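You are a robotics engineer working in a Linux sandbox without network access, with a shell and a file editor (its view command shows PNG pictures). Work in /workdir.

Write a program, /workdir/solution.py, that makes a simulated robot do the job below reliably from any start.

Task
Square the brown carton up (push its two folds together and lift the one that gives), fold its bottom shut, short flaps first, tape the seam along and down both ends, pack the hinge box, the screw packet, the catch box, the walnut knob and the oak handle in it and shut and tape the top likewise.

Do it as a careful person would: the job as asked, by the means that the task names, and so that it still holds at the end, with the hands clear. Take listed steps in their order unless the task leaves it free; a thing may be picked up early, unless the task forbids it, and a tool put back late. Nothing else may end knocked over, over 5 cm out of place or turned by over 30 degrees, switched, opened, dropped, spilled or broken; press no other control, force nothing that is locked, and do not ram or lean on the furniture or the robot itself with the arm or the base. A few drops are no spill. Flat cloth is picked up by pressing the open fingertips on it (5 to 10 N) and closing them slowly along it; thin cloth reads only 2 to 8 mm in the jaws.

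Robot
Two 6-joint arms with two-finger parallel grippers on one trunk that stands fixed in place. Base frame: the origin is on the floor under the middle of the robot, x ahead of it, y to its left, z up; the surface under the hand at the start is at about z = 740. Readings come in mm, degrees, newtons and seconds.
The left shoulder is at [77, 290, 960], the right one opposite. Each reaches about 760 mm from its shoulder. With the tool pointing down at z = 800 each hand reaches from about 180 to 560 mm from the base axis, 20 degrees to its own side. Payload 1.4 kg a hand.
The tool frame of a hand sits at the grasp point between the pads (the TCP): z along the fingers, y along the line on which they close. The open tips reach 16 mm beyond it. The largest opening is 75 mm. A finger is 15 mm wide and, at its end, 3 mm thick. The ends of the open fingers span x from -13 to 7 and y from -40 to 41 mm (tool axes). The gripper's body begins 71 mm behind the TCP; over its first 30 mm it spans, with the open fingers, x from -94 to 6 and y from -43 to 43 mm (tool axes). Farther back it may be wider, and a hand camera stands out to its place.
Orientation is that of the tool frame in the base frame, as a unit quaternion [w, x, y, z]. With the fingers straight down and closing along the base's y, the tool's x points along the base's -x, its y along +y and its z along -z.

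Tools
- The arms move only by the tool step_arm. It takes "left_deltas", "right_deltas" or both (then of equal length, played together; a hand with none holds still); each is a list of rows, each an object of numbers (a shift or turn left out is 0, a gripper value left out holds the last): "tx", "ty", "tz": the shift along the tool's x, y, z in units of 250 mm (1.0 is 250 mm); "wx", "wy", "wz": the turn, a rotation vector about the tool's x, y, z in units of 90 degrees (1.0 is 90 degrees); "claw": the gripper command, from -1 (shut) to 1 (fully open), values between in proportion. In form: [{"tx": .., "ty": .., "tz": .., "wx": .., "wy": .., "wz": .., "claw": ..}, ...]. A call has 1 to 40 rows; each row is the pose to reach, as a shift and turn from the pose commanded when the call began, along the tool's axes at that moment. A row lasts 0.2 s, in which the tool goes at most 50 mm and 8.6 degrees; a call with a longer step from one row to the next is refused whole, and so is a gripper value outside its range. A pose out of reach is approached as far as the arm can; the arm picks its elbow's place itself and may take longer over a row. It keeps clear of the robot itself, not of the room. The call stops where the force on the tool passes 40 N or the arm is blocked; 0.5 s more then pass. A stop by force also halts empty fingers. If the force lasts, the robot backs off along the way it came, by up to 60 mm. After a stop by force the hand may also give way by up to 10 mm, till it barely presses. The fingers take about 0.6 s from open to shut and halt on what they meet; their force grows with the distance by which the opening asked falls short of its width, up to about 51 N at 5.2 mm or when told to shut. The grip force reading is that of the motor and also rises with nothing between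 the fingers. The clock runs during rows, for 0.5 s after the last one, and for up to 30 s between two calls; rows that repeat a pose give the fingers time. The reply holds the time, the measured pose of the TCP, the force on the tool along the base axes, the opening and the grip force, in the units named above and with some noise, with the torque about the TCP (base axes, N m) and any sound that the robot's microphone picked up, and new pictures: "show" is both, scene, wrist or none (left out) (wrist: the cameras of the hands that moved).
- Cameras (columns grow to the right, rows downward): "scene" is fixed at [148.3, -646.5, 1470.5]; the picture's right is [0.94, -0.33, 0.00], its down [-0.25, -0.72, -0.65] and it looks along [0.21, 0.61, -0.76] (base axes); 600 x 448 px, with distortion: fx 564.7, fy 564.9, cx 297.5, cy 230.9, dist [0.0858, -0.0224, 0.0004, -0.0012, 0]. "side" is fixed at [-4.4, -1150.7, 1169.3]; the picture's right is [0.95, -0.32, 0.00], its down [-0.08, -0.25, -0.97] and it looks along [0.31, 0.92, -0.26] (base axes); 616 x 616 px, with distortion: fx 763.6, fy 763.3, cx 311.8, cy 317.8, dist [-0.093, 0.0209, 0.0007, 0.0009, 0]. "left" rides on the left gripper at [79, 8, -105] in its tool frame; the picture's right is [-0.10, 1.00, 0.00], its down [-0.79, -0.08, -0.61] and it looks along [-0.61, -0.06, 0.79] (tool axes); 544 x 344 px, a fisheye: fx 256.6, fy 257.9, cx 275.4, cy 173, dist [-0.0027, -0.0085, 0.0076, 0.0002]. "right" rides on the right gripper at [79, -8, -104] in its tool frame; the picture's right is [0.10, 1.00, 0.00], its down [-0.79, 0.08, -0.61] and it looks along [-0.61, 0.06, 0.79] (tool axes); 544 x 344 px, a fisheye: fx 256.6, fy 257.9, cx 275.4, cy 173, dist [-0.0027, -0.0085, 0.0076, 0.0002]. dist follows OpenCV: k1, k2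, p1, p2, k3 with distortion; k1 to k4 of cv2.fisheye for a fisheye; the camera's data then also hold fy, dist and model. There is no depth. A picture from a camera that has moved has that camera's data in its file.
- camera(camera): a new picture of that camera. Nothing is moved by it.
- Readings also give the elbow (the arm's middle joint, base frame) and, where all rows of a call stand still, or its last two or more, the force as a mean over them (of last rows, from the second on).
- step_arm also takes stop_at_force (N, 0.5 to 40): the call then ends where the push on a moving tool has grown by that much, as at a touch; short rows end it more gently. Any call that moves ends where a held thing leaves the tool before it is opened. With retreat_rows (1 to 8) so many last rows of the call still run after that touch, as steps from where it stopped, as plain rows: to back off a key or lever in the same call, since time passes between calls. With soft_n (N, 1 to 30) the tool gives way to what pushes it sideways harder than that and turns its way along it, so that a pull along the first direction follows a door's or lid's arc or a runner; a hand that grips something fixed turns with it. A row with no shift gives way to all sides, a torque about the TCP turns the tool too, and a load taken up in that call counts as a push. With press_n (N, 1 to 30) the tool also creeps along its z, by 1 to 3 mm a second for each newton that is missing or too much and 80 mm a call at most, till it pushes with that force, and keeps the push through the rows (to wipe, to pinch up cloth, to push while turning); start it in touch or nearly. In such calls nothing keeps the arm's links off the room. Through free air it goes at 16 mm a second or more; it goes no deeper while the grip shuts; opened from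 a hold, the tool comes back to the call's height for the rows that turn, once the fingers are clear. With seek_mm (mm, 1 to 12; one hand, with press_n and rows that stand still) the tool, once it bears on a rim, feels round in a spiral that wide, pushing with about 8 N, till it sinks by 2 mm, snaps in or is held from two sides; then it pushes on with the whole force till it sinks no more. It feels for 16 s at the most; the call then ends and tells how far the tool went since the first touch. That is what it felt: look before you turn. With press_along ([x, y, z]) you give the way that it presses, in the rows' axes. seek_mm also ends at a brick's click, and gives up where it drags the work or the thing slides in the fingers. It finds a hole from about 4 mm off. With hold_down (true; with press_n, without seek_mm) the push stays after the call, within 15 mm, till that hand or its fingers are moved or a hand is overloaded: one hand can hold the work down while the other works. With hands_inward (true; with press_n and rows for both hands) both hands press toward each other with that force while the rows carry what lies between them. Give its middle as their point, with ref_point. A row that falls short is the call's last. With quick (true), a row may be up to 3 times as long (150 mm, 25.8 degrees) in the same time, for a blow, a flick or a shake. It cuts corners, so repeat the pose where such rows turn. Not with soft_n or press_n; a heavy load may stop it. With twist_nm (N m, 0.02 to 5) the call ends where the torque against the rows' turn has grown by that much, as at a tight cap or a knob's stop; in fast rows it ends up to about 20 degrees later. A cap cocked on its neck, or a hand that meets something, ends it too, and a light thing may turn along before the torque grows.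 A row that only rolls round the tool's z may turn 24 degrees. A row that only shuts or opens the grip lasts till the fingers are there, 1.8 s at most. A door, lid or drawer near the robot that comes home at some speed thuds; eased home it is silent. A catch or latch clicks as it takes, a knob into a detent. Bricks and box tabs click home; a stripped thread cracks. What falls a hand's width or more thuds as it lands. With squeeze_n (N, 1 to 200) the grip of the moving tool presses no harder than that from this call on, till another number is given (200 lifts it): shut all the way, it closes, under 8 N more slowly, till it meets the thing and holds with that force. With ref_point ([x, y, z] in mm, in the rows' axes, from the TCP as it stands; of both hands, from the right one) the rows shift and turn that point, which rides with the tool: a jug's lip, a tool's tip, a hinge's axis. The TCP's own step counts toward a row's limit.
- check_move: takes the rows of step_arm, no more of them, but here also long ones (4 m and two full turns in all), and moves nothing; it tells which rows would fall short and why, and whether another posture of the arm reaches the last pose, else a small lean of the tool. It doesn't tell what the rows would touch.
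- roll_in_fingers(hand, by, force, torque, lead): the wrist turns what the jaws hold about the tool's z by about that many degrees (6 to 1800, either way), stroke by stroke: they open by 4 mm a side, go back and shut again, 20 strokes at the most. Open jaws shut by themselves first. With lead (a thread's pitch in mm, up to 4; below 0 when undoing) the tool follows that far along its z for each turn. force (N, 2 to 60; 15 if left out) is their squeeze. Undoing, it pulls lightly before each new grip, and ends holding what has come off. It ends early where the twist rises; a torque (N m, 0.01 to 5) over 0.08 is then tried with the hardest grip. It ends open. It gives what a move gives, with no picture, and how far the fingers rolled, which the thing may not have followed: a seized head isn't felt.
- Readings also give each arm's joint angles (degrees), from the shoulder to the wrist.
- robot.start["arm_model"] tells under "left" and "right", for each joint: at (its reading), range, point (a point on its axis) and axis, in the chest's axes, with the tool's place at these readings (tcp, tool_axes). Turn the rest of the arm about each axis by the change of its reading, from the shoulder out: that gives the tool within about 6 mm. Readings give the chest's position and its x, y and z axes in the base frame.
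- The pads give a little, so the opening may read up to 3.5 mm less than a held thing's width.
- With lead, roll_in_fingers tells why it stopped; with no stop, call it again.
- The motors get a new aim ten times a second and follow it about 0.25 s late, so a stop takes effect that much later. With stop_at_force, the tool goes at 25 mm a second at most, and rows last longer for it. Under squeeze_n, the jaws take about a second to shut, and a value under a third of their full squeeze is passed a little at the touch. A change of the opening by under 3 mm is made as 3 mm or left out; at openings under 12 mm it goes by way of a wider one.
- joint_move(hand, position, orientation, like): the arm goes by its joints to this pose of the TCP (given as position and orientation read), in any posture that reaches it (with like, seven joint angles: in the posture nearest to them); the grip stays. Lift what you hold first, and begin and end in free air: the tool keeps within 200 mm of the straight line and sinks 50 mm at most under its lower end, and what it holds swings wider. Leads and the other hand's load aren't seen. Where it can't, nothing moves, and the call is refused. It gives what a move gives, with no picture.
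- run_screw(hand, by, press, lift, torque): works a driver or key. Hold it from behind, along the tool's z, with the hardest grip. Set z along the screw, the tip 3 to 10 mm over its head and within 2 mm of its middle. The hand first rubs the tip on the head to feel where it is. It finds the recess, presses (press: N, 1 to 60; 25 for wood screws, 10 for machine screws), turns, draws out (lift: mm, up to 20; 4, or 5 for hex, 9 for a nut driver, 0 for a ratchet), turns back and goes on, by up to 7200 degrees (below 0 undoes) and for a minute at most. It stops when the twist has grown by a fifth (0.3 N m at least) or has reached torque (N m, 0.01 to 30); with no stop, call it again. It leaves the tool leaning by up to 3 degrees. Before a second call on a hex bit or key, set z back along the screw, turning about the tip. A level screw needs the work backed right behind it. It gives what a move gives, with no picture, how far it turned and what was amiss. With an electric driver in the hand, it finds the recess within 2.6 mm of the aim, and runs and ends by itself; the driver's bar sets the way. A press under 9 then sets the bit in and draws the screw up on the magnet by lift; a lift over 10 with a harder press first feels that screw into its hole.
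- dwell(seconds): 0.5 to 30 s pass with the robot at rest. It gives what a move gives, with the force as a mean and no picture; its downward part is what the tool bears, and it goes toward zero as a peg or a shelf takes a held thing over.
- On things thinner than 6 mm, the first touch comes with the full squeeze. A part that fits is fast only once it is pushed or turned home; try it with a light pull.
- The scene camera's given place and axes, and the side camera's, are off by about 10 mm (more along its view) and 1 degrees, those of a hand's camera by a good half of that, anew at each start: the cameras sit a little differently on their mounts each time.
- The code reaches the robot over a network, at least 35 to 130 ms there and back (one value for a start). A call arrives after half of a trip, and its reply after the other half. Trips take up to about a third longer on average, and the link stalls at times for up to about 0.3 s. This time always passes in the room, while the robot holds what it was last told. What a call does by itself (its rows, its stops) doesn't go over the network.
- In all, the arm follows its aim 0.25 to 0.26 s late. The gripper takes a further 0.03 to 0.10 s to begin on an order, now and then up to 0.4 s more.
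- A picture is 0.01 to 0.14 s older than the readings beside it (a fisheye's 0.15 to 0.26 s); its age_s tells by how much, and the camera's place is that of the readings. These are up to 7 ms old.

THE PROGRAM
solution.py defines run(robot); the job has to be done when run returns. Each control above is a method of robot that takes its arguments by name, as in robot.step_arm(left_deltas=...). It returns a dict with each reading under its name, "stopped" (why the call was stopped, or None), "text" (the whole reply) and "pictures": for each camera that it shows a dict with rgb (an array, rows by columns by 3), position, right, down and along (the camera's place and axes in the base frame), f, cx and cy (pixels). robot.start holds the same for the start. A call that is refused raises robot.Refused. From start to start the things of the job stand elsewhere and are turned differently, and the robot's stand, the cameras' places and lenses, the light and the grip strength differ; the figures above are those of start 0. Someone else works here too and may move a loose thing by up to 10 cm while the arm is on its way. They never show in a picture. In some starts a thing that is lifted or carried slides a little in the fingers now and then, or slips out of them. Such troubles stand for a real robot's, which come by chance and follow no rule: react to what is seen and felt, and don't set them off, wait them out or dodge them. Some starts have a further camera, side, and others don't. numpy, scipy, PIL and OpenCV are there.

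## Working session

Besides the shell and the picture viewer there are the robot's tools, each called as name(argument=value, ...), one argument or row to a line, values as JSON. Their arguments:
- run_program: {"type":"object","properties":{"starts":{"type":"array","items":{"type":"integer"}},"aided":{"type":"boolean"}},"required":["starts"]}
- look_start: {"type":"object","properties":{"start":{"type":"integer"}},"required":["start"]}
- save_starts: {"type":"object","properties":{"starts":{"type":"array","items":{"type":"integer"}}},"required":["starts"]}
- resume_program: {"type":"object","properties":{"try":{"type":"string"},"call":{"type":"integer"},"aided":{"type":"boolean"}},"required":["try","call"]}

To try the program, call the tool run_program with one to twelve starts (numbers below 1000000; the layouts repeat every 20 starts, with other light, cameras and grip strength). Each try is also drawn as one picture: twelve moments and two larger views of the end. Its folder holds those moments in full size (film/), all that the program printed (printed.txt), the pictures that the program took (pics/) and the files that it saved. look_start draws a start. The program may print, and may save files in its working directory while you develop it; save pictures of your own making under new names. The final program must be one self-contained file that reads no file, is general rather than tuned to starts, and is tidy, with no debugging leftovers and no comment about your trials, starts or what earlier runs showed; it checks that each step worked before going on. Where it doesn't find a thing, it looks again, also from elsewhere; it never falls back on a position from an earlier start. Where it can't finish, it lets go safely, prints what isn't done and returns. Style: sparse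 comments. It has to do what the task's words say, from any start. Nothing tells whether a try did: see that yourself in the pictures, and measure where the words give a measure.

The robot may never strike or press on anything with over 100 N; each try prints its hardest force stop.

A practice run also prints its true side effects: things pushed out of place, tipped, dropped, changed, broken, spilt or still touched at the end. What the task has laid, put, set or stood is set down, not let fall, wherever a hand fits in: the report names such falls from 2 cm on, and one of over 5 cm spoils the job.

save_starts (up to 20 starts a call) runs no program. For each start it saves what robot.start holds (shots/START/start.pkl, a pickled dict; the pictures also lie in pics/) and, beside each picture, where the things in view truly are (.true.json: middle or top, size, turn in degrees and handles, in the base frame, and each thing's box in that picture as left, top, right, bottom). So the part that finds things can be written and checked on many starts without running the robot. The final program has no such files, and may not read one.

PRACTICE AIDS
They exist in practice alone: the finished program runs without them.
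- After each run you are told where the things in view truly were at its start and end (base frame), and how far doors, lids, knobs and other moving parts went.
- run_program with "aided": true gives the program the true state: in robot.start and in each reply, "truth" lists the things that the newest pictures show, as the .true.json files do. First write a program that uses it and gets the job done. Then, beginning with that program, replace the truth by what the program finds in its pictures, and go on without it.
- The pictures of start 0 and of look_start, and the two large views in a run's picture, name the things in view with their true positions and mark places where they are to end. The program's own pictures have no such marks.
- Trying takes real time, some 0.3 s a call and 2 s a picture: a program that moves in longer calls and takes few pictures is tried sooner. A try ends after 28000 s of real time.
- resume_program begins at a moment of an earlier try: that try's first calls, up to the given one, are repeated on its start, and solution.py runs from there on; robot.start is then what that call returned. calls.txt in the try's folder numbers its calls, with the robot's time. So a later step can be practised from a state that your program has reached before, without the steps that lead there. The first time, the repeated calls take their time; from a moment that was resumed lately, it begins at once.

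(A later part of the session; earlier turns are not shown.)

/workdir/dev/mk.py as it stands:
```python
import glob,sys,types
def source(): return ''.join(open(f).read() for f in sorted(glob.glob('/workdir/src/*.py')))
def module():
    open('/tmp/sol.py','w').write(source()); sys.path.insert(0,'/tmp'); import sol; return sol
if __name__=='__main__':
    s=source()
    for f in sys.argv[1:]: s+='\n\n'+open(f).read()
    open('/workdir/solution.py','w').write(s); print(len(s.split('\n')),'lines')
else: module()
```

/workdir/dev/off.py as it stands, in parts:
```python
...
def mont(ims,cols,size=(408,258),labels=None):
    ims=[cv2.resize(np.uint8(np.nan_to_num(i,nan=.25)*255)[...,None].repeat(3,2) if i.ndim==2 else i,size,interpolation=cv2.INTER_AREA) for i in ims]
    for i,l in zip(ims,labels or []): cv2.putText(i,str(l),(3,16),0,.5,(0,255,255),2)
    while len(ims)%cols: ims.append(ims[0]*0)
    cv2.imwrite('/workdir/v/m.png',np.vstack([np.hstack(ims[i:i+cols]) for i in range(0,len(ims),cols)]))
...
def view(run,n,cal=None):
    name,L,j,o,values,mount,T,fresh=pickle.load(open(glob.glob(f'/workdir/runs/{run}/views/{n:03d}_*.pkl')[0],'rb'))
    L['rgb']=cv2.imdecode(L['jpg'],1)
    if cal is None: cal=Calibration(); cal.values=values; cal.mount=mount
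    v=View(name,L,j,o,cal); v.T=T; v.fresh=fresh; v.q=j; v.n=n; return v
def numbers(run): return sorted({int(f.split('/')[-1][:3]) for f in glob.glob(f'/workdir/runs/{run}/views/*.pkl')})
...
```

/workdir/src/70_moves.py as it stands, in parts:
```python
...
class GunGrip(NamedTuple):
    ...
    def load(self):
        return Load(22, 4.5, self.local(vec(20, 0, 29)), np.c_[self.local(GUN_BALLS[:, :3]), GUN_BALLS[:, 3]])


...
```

```bash
cd /workdir; cat runs/115_start135/log.txt | cut -c1-150 | sed -n 53,140p | grep -v "still\|workplace\|room to\|bear"; grep -h " press " runs/105_*/log.txt | cut -c1-100 | tr -s ' '
```

```text
332   > heard: rip
333 press [-29.1  -1.2   3.4] [-1.3  0.5 18.5] [107.2   1.3 -46.2] [ 8.1 -0.1 -3.7] 89 | C[366, -227, 854] y-48 t90 bb91 fb90 lb98 rb96 bt1? ft1? lt-0
334   > heard: rip
335 wall [-29.1  -1.2   3.4] [ 0.   0.5 18.7] [106.5   1.6  -4.7] [ 3.9  0.5 -4.8] 89 | C[366, -227, 854] y-48 t90 bb91 fb90 lb98 rb96 bt1? ft1? lt-0 
337   > heard: rip, rip
338 top [-29.2  -1.2   3.3] [-0.7  0.1 18. ] [44.3 -1.4 12.5] [ 1.6 -0.6  8.1] 76 | C[366, -227, 854] y-48 t90 bb91 fb91 lb98 rb97 bt1? ft1? lt-0 rt0?
341   > heard: rip
341 seam [18.5  2.  12.2] 0.64
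342   > heard: rip
342 seam [-14.1   0.4  10.4] -0.73
343   > heard: rip
343 seam [-42.4  -0.6  10.2] -1.00
344   > heard: rip
344 seam [-74.3  -0.9   8.8] -0.58
345 passed [-1.2 46.9  4.7] [-1.2 -0.1 14.1] [-74.3  -0.9   8.8] [ 1.3 -1.   5.6] 45 | C[366, -226, 854] y-48 t90 bb91 fb91 lb98 rb97 bt1 ft1? lt-0? r
347   > the left forearm leant on something, up to 4 N
350 down [35.3  1.7  3.6] [ 0.1  0.  20.3] [-109.7   -1.1  -44.8] [-6.1  0.7 -2. ] 34 | C[366, -226, 854] y-48 t90 bb91 fb91 lb98 rb97 bt1 ft1? lt-0? 
351   > heard: snap, rip, snap
354 low way (150, 310, -460) 30.63
361 gun laid 1 [-0.8  0.3 -0.3]
364 ## check the bottom tape 1190
369 box [ 411.7 -178.3  -49.5    4.5   90.    90.    90.    90. ] 0.79 | [ 414. -179.] -47.9 | C[366, -226, 854] y-48 t90 bb91 fb90 lb99 rb97 bt1? ft0
373 tape [ 0.7 -2.4 21.4 85.4 83.9 87.  95.9 69.2]
381 tape [  0.7  -0.5  21.4  85.4  89.7  95.  100.9  70.1]
395 box [ 411.2 -174.   -51.6    2.6   90.    90.    90.    90. ] 0.73 | [ 413.5 -175. ] -50.6 | C[364, -220, 854] y-51 t90 bb91 fb90 lb99 rb97 bt-0? 
399 tape [  1.1  -0.4  46.4 119.  131.2  90.8  93.5  61.6]
407 tape [  1.8  -0.4  46.4 119.  131.2 110.4 103.6  61.6]
407 ## tape the bottom 1274
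410 gun [ 484. -535.   48.    0.] 0.78 1.09 True | [483, -532, 769] 49 t0
412 gun held 21.60 [ 0.3 -2.   0.1]
412 low way (150, 335, -480) 26.34
421   > heard: rip
422 press [-28.9  -2.1   3.1] [-0.2 -0.3 18.9] [107.    0.3 -44.7] [ 7.4  1.1 -3.6] 90 | C[364, -220, 854] y-51 t90 bb91 fb90 lb99 rb97 bt-0? ft1? lt-
423   > heard: rip
424 wall [-28.9  -2.1   3.1] [-0.1  1.  17.9] [106.6   0.8  -6.6] [ 4.   0.1 -4.4] 88 | C[364, -220, 854] y-51 t90 bb91 fb90 lb99 rb97 bt-0? ft1? lt-0
426   > heard: snap, rip, rip
427 top [-28.8  -2.    3.2] [ 0.1  0.8 18.4] [46.2  0.5 15.1] [1.6 1.3 7.2] 75 | C[364, -220, 854] y-51 t90 bb91 fb91 lb99 rb97 bt-0? ft1? lt-0 rt0? l
430   > heard: rip
430 seam [16.8  2.7 14.9] -0.20
431   > heard: rip
431 seam [-15.8   0.6  13. ] -2.08
432   > heard: rip
432 seam [-45.    0.3  12.1] -2.47
433   > heard: rip
433 seam [-77.    2.5  10.8] -2.67
434 passed [-0.7 47.2  4. ] [-1.7 -0.4 15.7] [-77.    2.5  10.8] [ 1.  -0.   4.7] 44 | C[364, -220, 854] y-51 t90 bb91 fb91 lb99 rb97 bt0 ft1? lt-0? r
435   > the left forearm leant on something, up to 10 N ; heard: rip
436   > right hand out of reach, approached as far as the arm can: row 5 (row 5: the arm would meet the other arm; short by 8.0 mm and 1.0 degrees) ; 
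436 FAILED tape the bottom a move ended early: out of reach [('tape', 1996), ('run_tape', 1958), ('roll', 1916), ('glide', 734), ('play', 747)]
437 failed [[-2.6, 2.6, 19.0], [-0.22, 0.03, 0.04], [3.7, -14.8, 1.1], [0.05, -0.23, 0.37]] | C[364, -220, 854] y-51 t90 bb91 fb91 lb99 rb97 bt0 ft1? 
437 ## find the carton again 1415
438   > the left forearm leant on something, up to 15 N ; heard: rip
441   > heard: snap
448 gun laid 1 [-1.3  0.3 -1.5]
462 identify (162, False, array([ 391., -208.,  -70.,    4.,   90.,   90.,   90.,   90.]), 0.77) | [ 395.5 -208.5] -68.6 | C[335, -236, 854] y-69 t90 
462 ## make room at the bottom 1511
484 box [ 414.4 -174.3  -49.2    2.3   90.    90.    90.    90. ] 0.77 | [ 417.5 -174.5] -48.3 | C[369, -222, 854] y-48 t90 bb91 fb90 lb98 rb97 bt0? f
484 ## tape the bottom 1565
487 gun [ 495. -533.   48.    0.] 0.80 1.07 False | [493, -531, 769] 49 t0
489 gun held 21.60 [-0.1 -0.7  2.6]
489 low way (150, 310, -460) 32.72
498   > heard: rip
499 press [-26.9  -2.8   2.8] [ 0.2 -0.2 19.3] [106.6   1.4 -45. ] [ 7.5 -0.2 -3.6] 90 | C[369, -222, 854] y-48 t90 bb91 fb90 lb98 rb97 bt0? ft0? lt-0
500   > heard: rip
501 wall [-26.9  -2.8   2.8] [-0.6  0.3 19.4] [106.6   1.1  -5.4] [ 3.5  0.3 -4.5] 88 | C[369, -222, 854] y-48 t90 bb91 fb90 lb98 rb97 bt0? ft0? lt-0 
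502   > heard: rip
503   > heard: rip, rip
504 top [-27.   -2.9   2.6] [-0.9  0.8 19.4] [46.2 -1.2 12.2] [1.6 1.  8.4] 75 | C[369, -222, 854] y-48 t90 bb91 fb91 lb98 rb97 bt0? ft0? lt-0 rt0? lw
507   > heard: rip
507 seam [16.5  1.2 11.7] 0.75
508   > heard: rip, rip
508 seam [-16.1   1.8  10.6] -0.09
509   > heard: rip
509 seam [-46.2   0.9   9.9] -1.35
510   > heard: rip
510 seam [-76.9   0.9   9.2] -1.99
511 passed [-2.3 44.9  4.3] [-0.4 -0.3 15.7] [-76.9   0.9   9.2] [ 0.8 -0.7  4.4] 45 | C[369, -221, 854] y-48 t90 bb91 fb91 lb98 rb97 bt0 ft0? lt-0? r
189 press [-28.2 -1.9 4.8] [ 0.1 0.1 19.1] [112.7 0.3 -45.7] [ 7.4 0.1 -4. ] 90
470 press [-31.8 -2.5 1.4] [ 0.4 -0.2 17.9] [112. 0.9 -45.6] [ 7. 1.3 -4.8] 90
241 > the left forearm leant on something, up to 39 N ; hardest press of base, trunk or arm so far
242 > the left forearm leant on something, up to 7 N ; hardest press of base, trunk or arm so far:
243 > the left forearm leant on something, up to 8 N ; hardest press of base, trunk or arm so far:
244 > the left forearm leant on something, up to 8 N ; hardest press of base, trunk or arm so far:
245 > the left forearm leant on something, up to 8 N ; hardest press of base, trunk or arm so far:
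247 > the left forearm leant on something, up to 9 N ; hardest press of base, trunk or arm so far:
249 > the left forearm leant on something, up to 8 N ; hardest press of base, trunk or arm so far:
250 > hardest press of base, trunk or arm so far: 34 N
252 > hardest press of base, trunk or arm so far: 34 N
255 > hardest press of base, trunk or arm so far: 34 N
256 > hardest press of base, trunk or arm so far: 34 N
257 > hardest press of base, trunk or arm so far: 34 N
258 > hardest press of base, trunk or arm so far: 34 N
262 > the left forearm leant on something, up to 5 N ; hardest press of base, trunk or arm so far:
263 > hardest press of base, trunk or arm so far: 34 N
264 > hardest press of base, trunk or arm so far: 34 N
265 > hardest press of base, trunk or arm so far: 34 N
266 > hardest press of base, trunk or arm so far: 34 N
268 > hardest press of base, trunk or arm so far: 34 N
270 > hardest press of base, trunk or arm so far: 34 N
272 > hardest press of base, trunk or arm so far: 34 N
275 > hardest press of base, trunk or arm so far: 34 N
276 > hardest press of base, trunk or arm so far: 34 N
277 > hardest press of base, trunk or arm so far: 34 N
278 > hardest press of base, trunk or arm so far: 34 N
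282 > hardest press of base, trunk or arm so far: 34 N
283 > hardest press of base, trunk or arm so far: 34 N
284 > hardest press of base, trunk or arm so far: 34 N
285 > hardest press of base, trunk or arm so far: 34 N
286 > hardest press of base, trunk or arm so far: 34 N
288 > hardest press of base, trunk or arm so far: 34 N
290 > hardest press of base, trunk or arm so far: 34 N
292 > hardest press of base, trunk or arm so far: 34 N
176 press [-28. -1.9 4.7] [-0.7 0.7 19.7] [111.4 -0.4 -45.6] [ 6.9 -0.3 -3.2] 90
437 press [-30.8 -2.1 3.3] [-0.8 -0.1 18.9] [109.5 2.7 -44.4] [ 4.2 -0.2 -5.1] 89
163 press [-27.8 -1.2 3.7] [-1. 1.3 18.9] [114.4 1. -45. ] [ 6.4 0.3 -4.1] 89
405 press [-30.4 -1.7 2.5] [ 0.1 -1. 18.8] [113.4 4.8 -43.3] [ 7. 1. -4.3] 88
190 press [-28.6 1.9 4.9] [ 0.8 0.5 17.2] [107.8 -0.3 -46.6] [ 8. -0.3 -3.5] 90
421 press [-28.4 -0.5 3.6] [-0.2 -0.7 18.5] [106.5 1.9 -44.6] [ 6.9 0.8 -3.6] 90
191 press [-27. 4.5 4.4] [-0.8 0.7 16.3] [109.9 -0.6 -46.5] [ 8. 0.6 -4.3] 90
421 press [-29.5 3.5 3.8] [-0.1 0.2 17. ] [106.5 -1.8 -45.8] [ 7. 0.6 -4. ] 90
179 press [-27.6 -1.3 5.4] [-0.1 -0.4 20.4] [110.3 0.7 -46. ] [ 7.6 0.4 -2.6] 90
450 press [-28.5 -1.3 4.2] [ 0.3 0.2 19.2] [108.3 1.9 -45.3] [ 7.2 1.3 -4.3] 90
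177 press [-29. 1. 4.7] [ 0. 0.5 19. ] [110.6 1.9 -45.3] [ 6.9 -0.1 -5.2] 90
407 press [-31.5 1.2 3.5] [-0.1 0. 18. ] [107.5 2.8 -45.5] [ 6.5 0.4 -4.3] 90
179 press [-27.7 -0.4 4.6] [ 0. 0. 19.] [111. -0.9 -45.9] [ 6.7 0.7 -2.6] 90
414 press [-28.4 -2. 4.2] [-0.3 -0.4 19.1] [108.6 0.5 -45.1] [ 7.7 -0.1 -2.9] 90
```

```bash
cd /workdir; cat dev/pc.py; ls runs/115_start135/pics | head -30
```

```text
"""pc.py run x0 y0 x1 y1 scale cols files... -> v/m.png (crops of pics/NNN_cam.png; -k = k-th last scene picture)"""
import sys,cv2,numpy as np,glob
run=sys.argv[1]; x0,y0,x1,y1=map(int,sys.argv[2:6]); s=float(sys.argv[6]); cols=int(sys.argv[7]); ims=[]
calls=open(f'/workdir/runs/{run}/calls.txt').read().split('\n')
cams=[int(l.split()[0]) for l in calls if l.endswith('camera')]
files=[f for f in sorted(glob.glob(f'/workdir/runs/{run}/pics/*.png'),key=lambda f:int(f.split('/')[-1].split('_')[0])) if not f.split('/')[-1].startswith('000')]
M=dict(zip(cams[::-1],files[::-1]))
for a in sys.argv[8:]:
    im=cv2.imread(M[int(a)])[y0:y1,x0:x1]; c=np.zeros((y1-y0,x1-x0,3),np.uint8); c[:im.shape[0],:im.shape[1]]=im
    c=cv2.resize(c,None,fx=s,fy=s,interpolation=cv2.INTER_CUBIC if s>1 else cv2.INTER_AREA); cv2.putText(c,a,(3,16),0,.5,(0,255,255),2); ims.append(c)
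while len(ims)%cols: ims.append(ims[0]*0)
cv2.imwrite('/workdir/v/m.png',np.vstack([np.hstack(ims[i:i+cols]) for i in range(0,len(ims),cols)]))
233_right.json
233_right.png
238_left.json
238_left.png
239_right.json
239_right.png
240_scene.json
240_scene.png
245_scene.json
245_scene.png
249_scene.json
249_scene.png
250_scene.json
250_scene.png
255_scene.json
255_scene.png
260_right.json
260_right.png
262_right.json
262_right.png
265_left.json
265_left.png
267_left.json
267_left.png
268_scene.json
268_scene.png
270_right.json
270_right.png
272_right.json
272_right.png
```

```bash
cd /workdir; python3 dev/pc.py 115_start135 200 60 520 380 1.5 3 206 210 333 272 276 277
```

```text
(no output)
```

View /workdir/v/m.png

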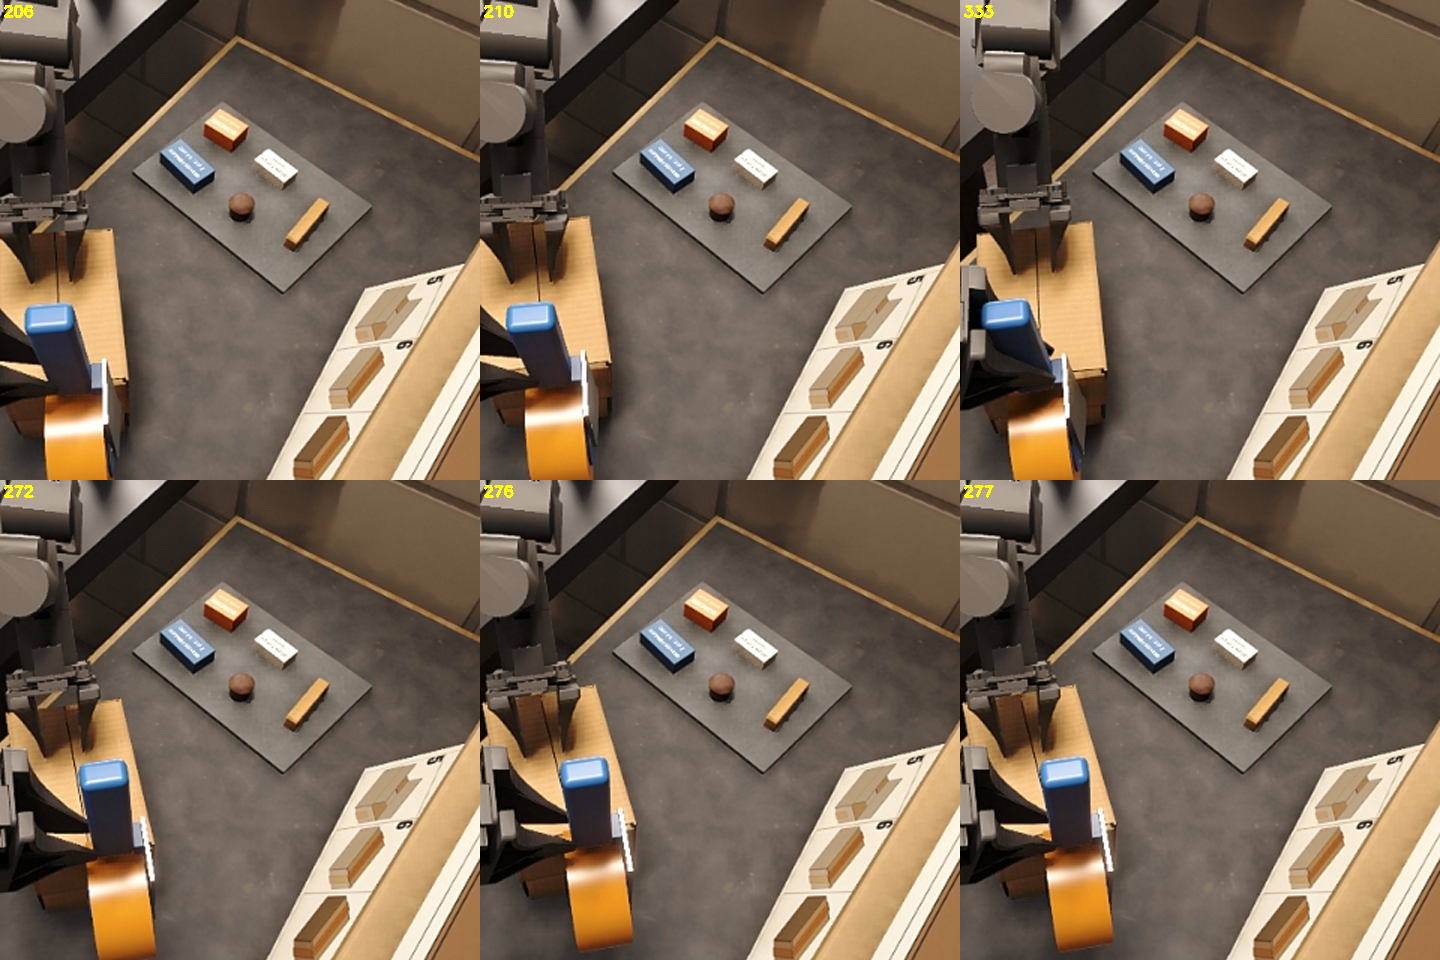

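```bash
cd /workdir; sed -n 1,60p dev/off.py; ls runs/115_start135/ runs/115_start135/views | head -40 | tr '\n' ' '; ls runs/115_start135/pics | grep -c true
```

```text
import sys; sys.path.insert(0,'/workdir/dev')
import mk,pickle,json,time; from sol import *
np.set_printoptions(precision=1,suppress=True,linewidth=200)
def tool(r,h): w=r[h+'_orientation']; return vec(*r[h+'_position']),Rotation.from_quat([*w[1:],w[0]]).as_matrix()
def mkview(name,c,r,cal): return View(name,c,{h:inverse(h,*tool(r,h)) for h in HANDS},{h:r[h+'_opening'] for h in HANDS},cal)
def start(i):
    s=pickle.load(open(f'/workdir/shots/{i}/start.pkl','rb'))
    T={t['name']:t for j in (i%20,i%20+20) for c in('scene','left','right','side') for t in json.load(open(f'/workdir/shots/{j}/pics/000_{c}.true.json'))['things']}
    return s,T
def draw(v,faces,col=(0,255,0),im=None):
    im=v.lens['rgb'][...,::-1].copy() if im is None else im
    for o in project(v.lens,v.pose,rim_points(faces,6)).reshape(len(faces),-1,2):
        o=o[o[:,0]>-1e3]
        if len(o)>1: cv2.polylines(im,[np.int32(o*8)],True,col,1,cv2.LINE_AA,3)
    return im
def mont(ims,cols,size=(408,258),labels=None):
    ims=[cv2.resize(np.uint8(np.nan_to_num(i,nan=.25)*255)[...,None].repeat(3,2) if i.ndim==2 else i,size,interpolation=cv2.INTER_AREA) for i in ims]
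    for i,l in zip(ims,labels or []): cv2.putText(i,str(l),(3,16),0,.5,(0,255,255),2)
    while len(ims)%cols: ims.append(ims[0]*0)
    cv2.imwrite('/workdir/v/m.png',np.vstack([np.hstack(ims[i:i+cols]) for i in range(0,len(ims),cols)]))
def survey(run):
    V,values,mount,flat,T=pickle.load(open(f'/workdir/runs/{run}/survey.pkl','rb'))
    cal=Calibration(); cal.values=values; cal.mount=mount
    return [View(*v,cal) for v in V],cal,flat,T
import glob,sol
def LOG(*a): print(*[f'{x:.2f}' if isinstance(x,(float,np.floating)) else x for x in a])
sol.LOG=sol.PEEK=LOG; sol.TAPE=sol.ITEMS=sol.TRUE=sol.BOX=sol.WHERE=lambda *a:""
def view(run,n,cal=None):
    name,L,j,o,values,mount,T,fresh=pickle.load(open(glob.glob(f'/workdir/runs/{run}/views/{n:03d}_*.pkl')[0],'rb'))
    L['rgb']=cv2.imdecode(L['jpg'],1)
    if cal is None: cal=Calibration(); cal.values=values; cal.mount=mount
    v=View(name,L,j,o,cal); v.T=T; v.fresh=fresh; v.q=j; v.n=n; return v
def numbers(run): return sorted({int(f.split('/')[-1][:3]) for f in glob.glob(f'/workdir/runs/{run}/views/*.pkl')})
import io,re,os
class _UP(pickle.Unpickler):
    def persistent_load(s,k): return OldGrip if k=='GunGrip' else getattr(sol,k,None)
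class OldGrip(tuple):
    def __new__(c,*a): return GunGrip(*a[:2])
def jobat(run,n): return _UP(open(f'/workdir/runs/{run}/state/{n}.pkl','rb')).load()[0]
def steps(run): return [(int(m[1]),m[2]) for m in re.finditer(r'^(\d+) ## (.*) \d+$',open(f'/workdir/runs/{run}/log.txt').read(),re.M)]
def boxes(run): return [(int(m[1]),vec(*map(float,m[2].split())),m[3]) for m in re.finditer(r'^(\d+) box \[(.*?)\](.*)',open(f'/workdir/runs/{run}/log.txt').read(),re.M)]
def ortho(v,x0=100,x1=750,y0=-900,y1=-200,s=2,im=None):
    g=np.stack(np.meshgrid(np.arange(x1,x0,-s),np.arange(y1,y0,-s),[740.],indexing='ij'),-1)[:,:,0]
    o=sample(v.lens['rgb'][...,::-1].copy() if im is None else im,project(v.lens,v.pose,g))
    if im is None: o[(x1%100)//s::100//s,::4]=(0,255,0); o[::4,(y1%100)//s::100//s]=(0,255,0)
    return o
runs/115_start135/: calls.txt film film.png log.txt pics printed.txt solution.py state views  runs/115_start135/views: 194_right.pkl 199_left.pkl 200_right.pkl 201_scene.pkl 221_right.pkl 223_right.pkl 226_left.pkl 228_left.pkl 229_scene.pkl 231_right.pkl 233_right.pkl 235_right.pkl 240_left.pkl 241_right.pkl 242_scene.pkl 254_right.pkl 256_left.pkl 257_scene.pkl 260_right.pkl 265_left.pkl 266_right.pkl 267_scene.pkl 289_right.pkl 291_right.pkl 293_left.pkl 295_left.pkl 296_scene.pkl 301_left.pkl 0
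```

```bash
cd /workdir; cat > /tmp/g.py <<'E'
from off import *
run='115_start135'; ims=[];lab=[]
for n in numbers(run):
    v=view(run,n)
    if v.name=='right' and 19<pickle.load(open(glob.glob(f'/workdir/runs/{run}/views/{n:03d}_*.pkl')[0],'rb'))[3]['right']<24:
        t=v.T.get('blue tape gun'); print(n,{k:t[k] for k in t if k not in('name','box','size')}, 'blue tape gun' in v.fresh)
        ims.append(v.lens['rgb'][...,::-1].copy()); lab.append(n)
mont(ims,3,(544,344),lab)
E
dev/py /tmp/g.py
```

```text
200 {'centre': [314.0, -481.0, 770.0], 'yaw': 121.0, 'tilt': 2, 'foot_top_z': [738.0, 803.0], 'handles': [[377.0, -552.0, 772.0]]} True
266 {'centre': [340.0, -487.0, 769.0], 'yaw': 107.0, 'tilt': 0, 'foot_top_z': [740.0, 799.0], 'handles': [[385.0, -571.0, 770.0]]} True
327 {'centre': [337.0, -481.0, 794.0], 'yaw': 102.0, 'tilt': 3, 'foot_top_z': [755.0, 833.0], 'handles': [[374.0, -568.0, 800.0]]} True
416 {'centre': [337.0, -477.0, 798.0], 'yaw': 99.0, 'tilt': 1, 'foot_top_z': [768.0, 828.0], 'handles': [[369.0, -567.0, 798.0]]} True
493 {'centre': [311.0, -461.0, 796.0], 'yaw': 102.0, 'tilt': 1, 'foot_top_z': [766.0, 826.0], 'handles': [[347.0, -549.0, 796.0]]} True
582 {'centre': [312.0, -460.0, 799.0], 'yaw': 98.0, 'tilt': 1, 'foot_top_z': [769.0, 829.0], 'handles': [[342.0, -550.0, 800.0]]} True
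652 {'centre': [338.0, -420.0, 797.0], 'yaw': 108.0, 'tilt': 0, 'foot_top_z': [768.0, 827.0], 'handles': [[384.0, -503.0, 797.0]]} True
```

View /workdir/v/m.png

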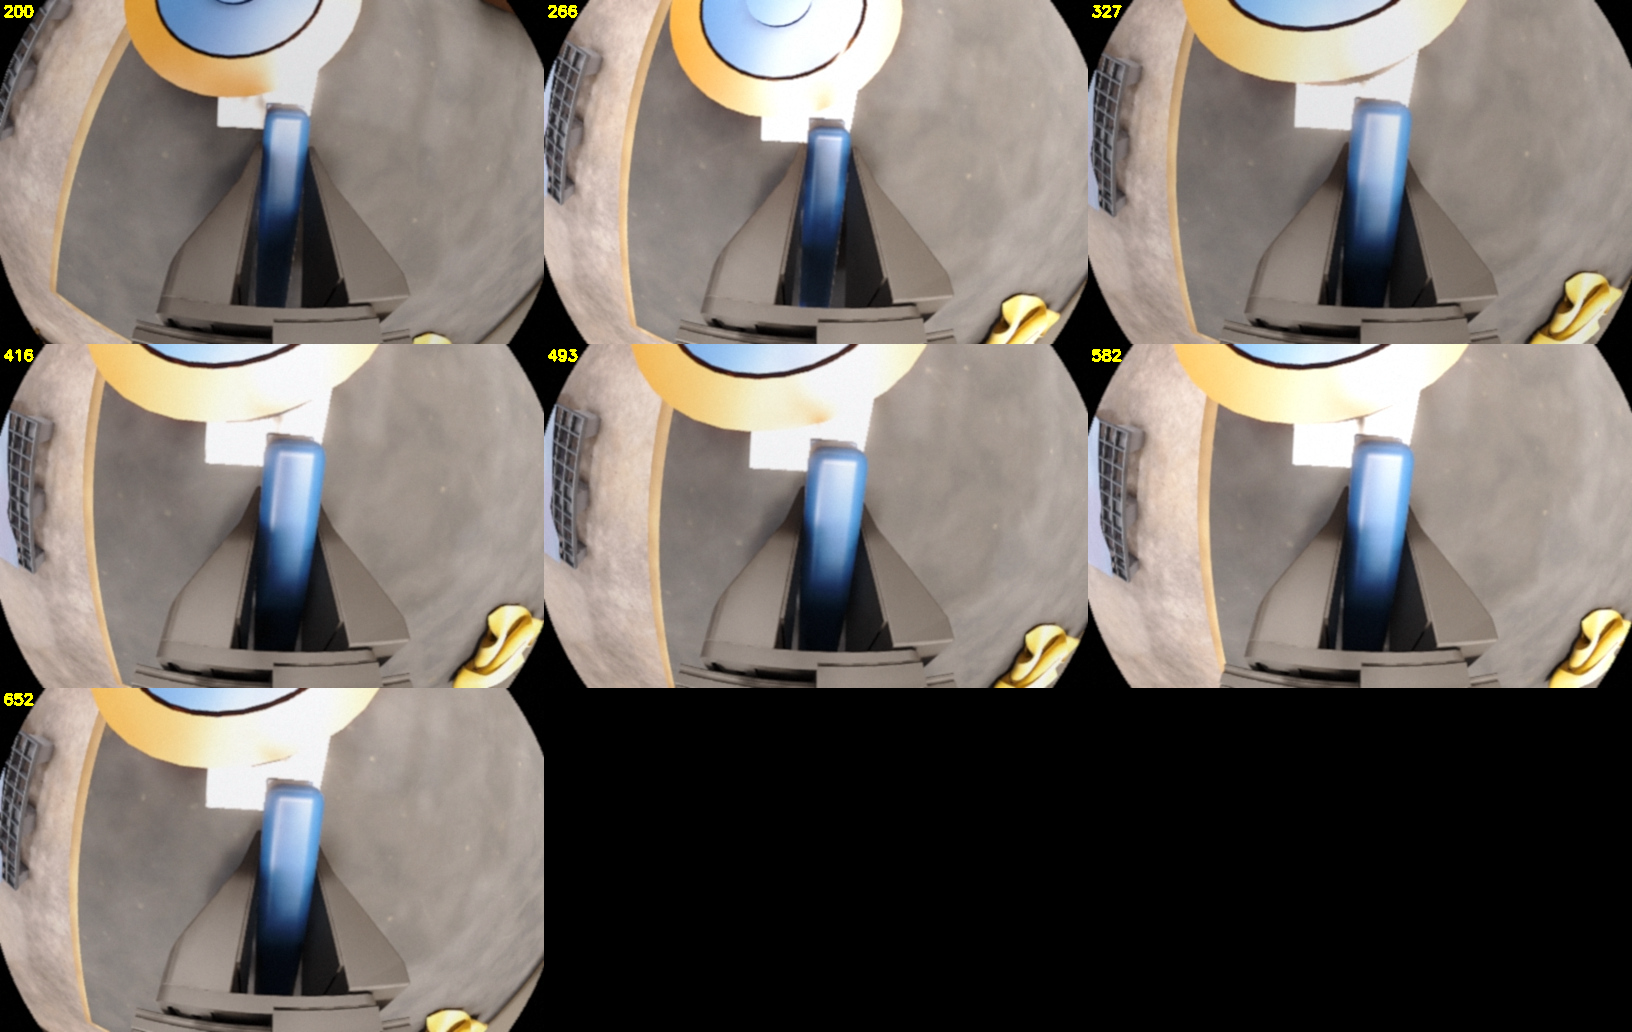

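```bash
cd /workdir; awk '$1>=511' runs/115_start135/log.txt | cut -c1-120 | grep -v "still\|workplace\|room to\|bear\|seam" | head -50; grep -h -A12 " passed " runs/105_start13[1-4]/log.txt | grep "heard\|down\|passed" | cut -c1-90 | tr -s ' ' | head -30
```

```text
511 passed [-2.3 44.9  4.3] [-0.4 -0.3 15.7] [-76.9   0.9   9.2] [ 0.8 -0.7  4.4] 45 | C[369, -221, 854] y-48 t90 bb91 f
512   > the left forearm leant on something, up to 7 N
513   > the left forearm leant on something, up to 16 N ; heard: rip
514   > the left forearm leant on something, up to 8 N
516 down [34.   1.4  2.9] [-0.8  0.9 20. ] [-112.2   -0.9  -47.1] [-7.1 -0.2 -2.1] 33 | C[370, -221, 854] y-48 t90 bb91 
517   > heard: snap
520 low way (150, 310, -460) 34.59
527 gun laid 1 [-0.6  0.7 -0.3]
530 ## check the bottom tape 1809
535 box [ 414.8 -173.3  -50.     4.9   90.    90.    90.    90. ] 0.79 | [ 417.5 -174.5] -48.3 | C[370, -221, 854] y-49 
539 tape [ 0.5 -0.1 57.8 87.  91.4 90.8 97.2 76.3]
547 tape [  0.5  -0.1  73.7  87.   91.8  98.2 102.4  76.3]
561 box [ 418.2 -168.7  -53.1    2.1   90.    90.    90.    90. ] 0.75 | [ 421.  -170.5] -52.4 | C[370, -214, 854] y-52 
565 tape [  0.5  -2.9 116.7 128.9 127.3  93.8  93.3  70.2]
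573 tape [  2.2  -0.6 116.7 128.9 127.3 114.2 101.3  70.2]
573 ## tape the bottom 1895
576 gun [ 486. -531.   48.    0.] 0.70 1.00 False | [485, -528, 769] 50 t0
578 gun held 21.60 [ 0.1 -1.4  0.3]
578 low way (150, 310, -460) 36.73
585   > stopped in row 9 (right hand): the held thing left the tool; the commanded pose is now the measured one
585 FAILED tape the bottom what the right hand held slipped out [('tape', 1995), ('start_tape', 1923), ('travel', 882), 
586 failed [[0.3, 0.5, 1.6], [-0.07, -0.03, 0.03], [-0.1, 0.0, 0.3], [-0.03, 0.0, -0.02]] | C[370, -214, 854] y-52 t90 b
586 ## find the carton again 1942
599 identify (162, False, array([ 418., -170.,  -53.,    4.,   90.,   90.,   90.,   90.]), 0.7) (162, False, array([ 418
601 gun [ 461. -480.  118.    0.] 0.82 1.01 True [ 461. -479.  118.    0.] 0.79 0.97 False | [465, -479, 769] 119 t0
605 gun [ 461. -477.  118.    0.] 0.80 1.24 False [ 461. -477.  118.    0.] 0.77 1.23 False | [465, -479, 769] 119 t0
609 gun [ 462. -475.  118.    0.] 0.78 1.30 True [ 461. -475.  118.    0.] 0.76 1.28 True | [465, -479, 769] 119 t0
609 ## make room at the bottom 2031
631 box [ 407.6 -120.5  -42.5   -0.2   90.    90.    90.    90. ] 0.70 | [ 412. -119.] -42.9 | C[369, -170, 854] y-43 t9
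631 ## turn the tape gun 2088
631 shift [ 431.7 -449.7   77.9    0. ] 28.72 (1, 1) [-0.3  0.  -0.9]
633 gun [ 463. -482.  119.    0.] 0.84 1.26 False [ 464. -483.  118.    0.] 0.87 1.23 False | [465, -479, 769] 119 t0
635 gun held 21.60 [ 2.2 -0.7  2.5]
641 gun laid 1 [-1.5 -0.3 -3.3]
644 ## tape the bottom 2121
646 gun [ 434. -447.   77.    0.] 0.63 0.62 False | [435, -445, 769] 79 t0
648 gun held 21.60 [-0.5 -0.5  2.4]
648 low way (150, 335, -420) 36.57
657   > heard: rip
658 press [-28.4  -2.5   2.7] [ 0.1 -0.7 18.2] [106.3   1.2 -46. ] [ 8.2  1.4 -3.2] 89 | C[369, -170, 854] y-43 t90 bb91
659   > heard: rip
660 wall [-28.4  -2.5   2.7] [ 0.4  0.6 18. ] [106.8  -0.2  -4.1] [ 3.2  0.8 -4.9] 88 | C[369, -170, 854] y-43 t90 bb91 
662   > heard: rip
663 top [-28.6  -2.4   2.5] [ 0.7 -0.1 18.1] [51.4  1.  13. ] [1.6 0.8 8.2] 74 | C[369, -170, 854] y-43 t90 bb91 fb91 lb
666   > heard: rip
667   > heard: rip
668   > heard: rip
669   > heard: rip
670 passed [-0.8 46.9  3.7] [-2.   0.4 15.2] [-75.9   0.   10.7] [-0.6  0.2  7.4] 44 | C[369, -170, 854] y-43 t90 bb91 f
672   > heard: rip
186 passed [-2.6 44.9 5.8] [-0.3 0. 15.6] [-72.6 -2. 15.7] [0.3 0. 7.3] 44
188 > heard: rip
192 > heard: rip, rip
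192 down [30.9 -1.8 4.2] [ 0.1 0.3 20.9] [-113.4 -0.1 -46. ] [-6. 0.4 -2.3] 34
193 > heard: snap
446 passed [-3.7 44.6 5.4] [-0.7 0.3 15.8] [-75.5 -0.3 14.3] [ 2.1 -0.6 6. ] 44
448 > heard: rip
450 > heard: rip, rip, snap, rip
450 down [31.5 -0.5 3.5] [-1.2 0.3 21.2] [-112.1 -1.7 -46.7] [-5.4 -1. -2.2] 33
451 > heard: snap
173 passed [-1.7 45.9 5.7] [-0.8 0.3 16.1] [-76.9 1.1 17. ] [ 0.9 -0.1 7.3] 45
175 > heard: rip
177 > heard: rip, rip
177 down [32.4 -1.2 2.9] [-0.7 -0.8 21.3] [-110.1 -2.6 -46.6] [-5.2 0.6 -3. ] 33
178 > heard: snap
414 passed [-3.6 45.9 3.9] [-0.7 -0.3 15.7] [-75.8 0.1 15.6] [-0.7 -0.4 8.1] 44
416 > heard: rip
418 > heard: rip, rip, snap, rip
418 down [38.5 4.1 1.8] [ 0.4 -0.5 19.3] [-108.4 -2.8 -45.9] [-6.1 -0.8 -2.7] 33
419 > heard: snap
199 passed [ 1. 46.7 6.5] [-1.4 0.4 15.4] [-76.8 0.5 11.3] [ 1. -0.9 6.5] 44
201 > heard: rip
203 > heard: rip, rip
203 down [38.5 2.4 4.5] [ 0.7 1. 20.8] [-112.7 0.8 -47.5] [-6.4 0.4 -2.8] 34
204 > heard: snap
430 passed [ 1.7 46.5 5.1] [ 0. -0.1 15.1] [-75.1 0.1 12. ] [ 0.9 -0.8 5.3] 44
432 > heard: rip
434 > heard: rip, rip
434 down [36.2 1. 3.1] [ 1.1 -0.1 20.3] [-113.7 2.1 -48.1] [-5.7 0.2 -2.2] 34
435 > heard: snap, rip, snap, rip, snap
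```

```bash
cd /workdir; python3 dev/pc.py 115_start135 0 0 544 400 1 3 345 350 371 373 377 381
```

```text
(no output)
```

View /workdir/v/m.png

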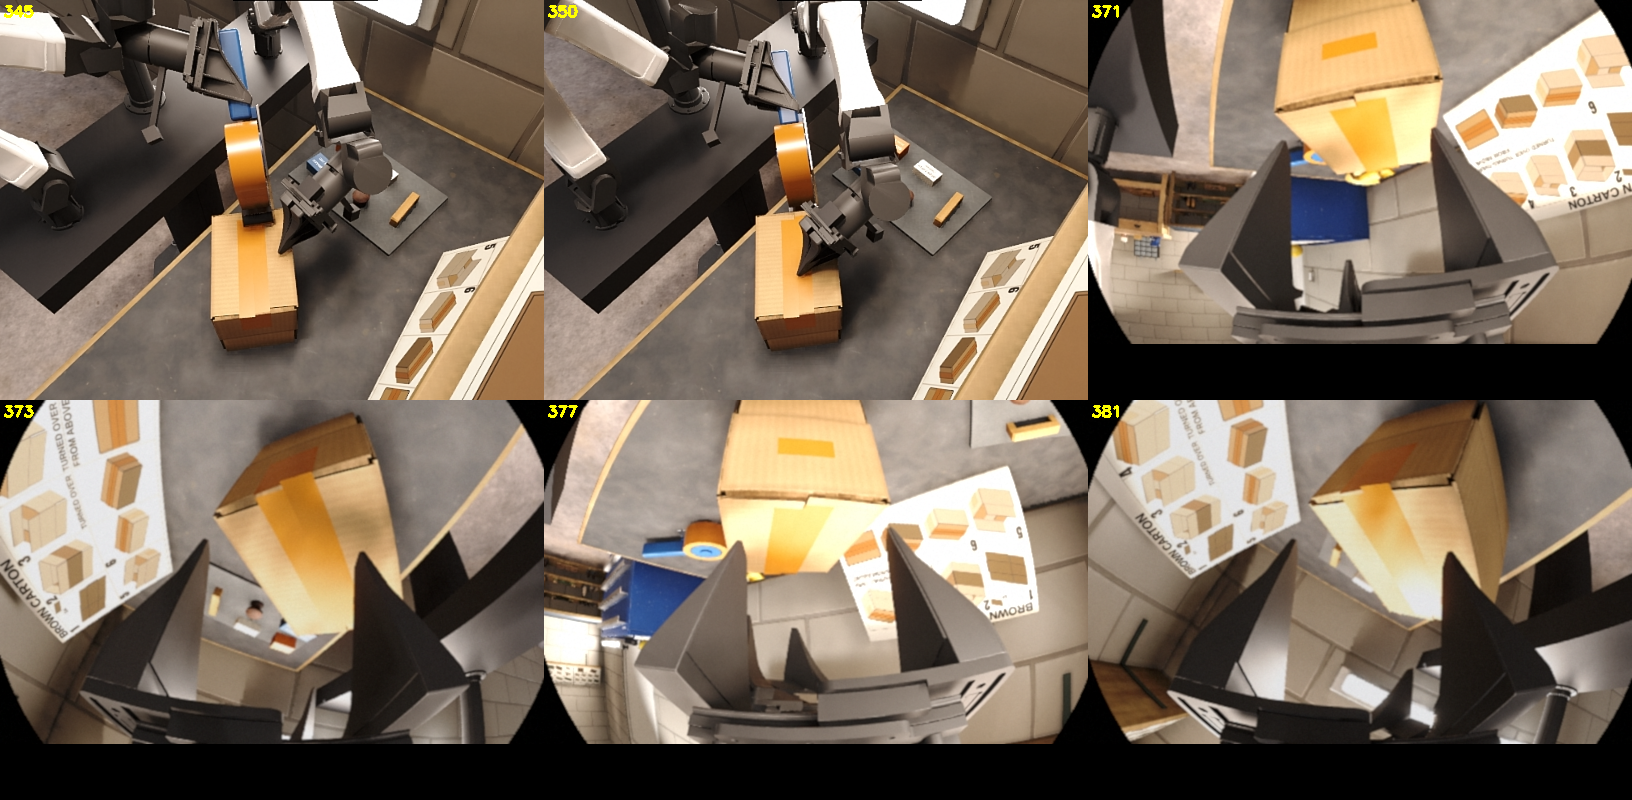

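```bash
cd /workdir; awk '$1>=672' runs/115_start135/log.txt | cut -c1-120 | head -12; python3 dev/pc.py 115_start135 150 0 400 200 2.1 3 371 377 397 537 543 516
```

```text
672   > heard: rip
674   > heard: rip, rip
675 down [35.8  1.2  2.4] [ 0.3 -0.3 20.6] [-111.6    0.6  -47.3] [-6.5 -0.8 -2.7] 33 | C[369, -170, 854] y-43 t90 bb91 
676   > heard: snap
679 low way (150, 335, -400) 38.42
686 gun laid 1 [-0.2  0.5 -3.4]
689 ## check the bottom tape 2328
694 box [ 415.2 -111.7  -44.6    4.4   90.    90.    90.    90. ] 0.76 | [ 419.  -112.5] -42.7 | C[376, -164, 854] y-43 
698 tape [120.8 115.8  57.9  86.4  93.3 103.8  89.4  71.6]
698 ## tip the carton over 2348
```

View /workdir/v/m.png

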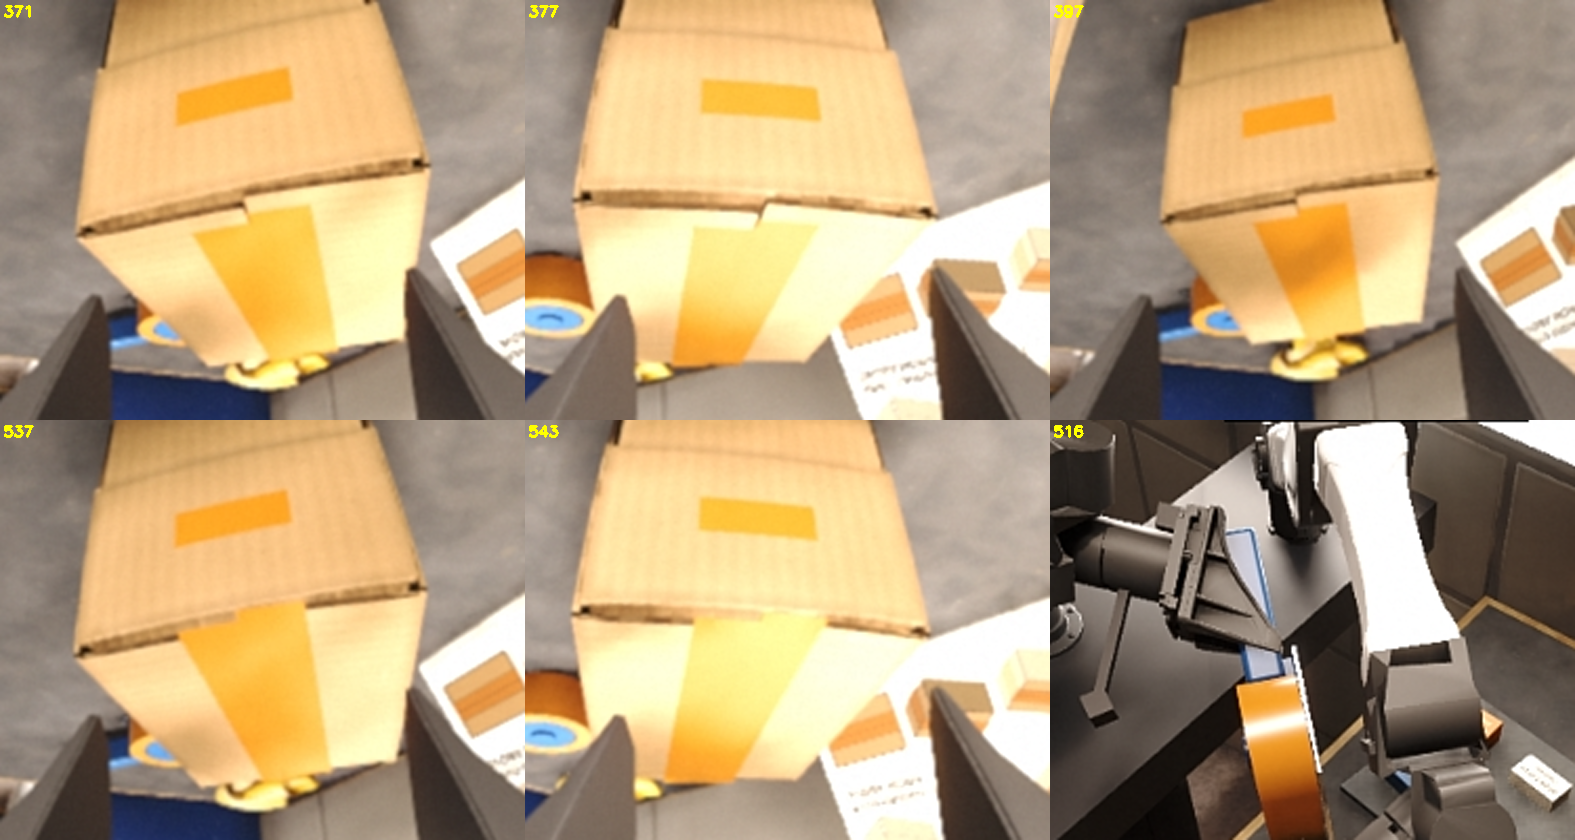

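```bash
cd /workdir; for f in runs/{079,089,100,105}_*/log.txt; do awk -v f=$(basename $(dirname $f)) '/##/{s=$0} /leant/{if(s~/tape the/) print f, s, "|", substr($0,1,70)}' $f; done | head -20; python3 dev/pc.py 115_start135 120 0 440 330 1.6 3 516 437 675
```

```text
079_start54 165 ## tape the bottom 526 | 197   > the left forearm leant on something, up to 6 N ; heard: rip
```

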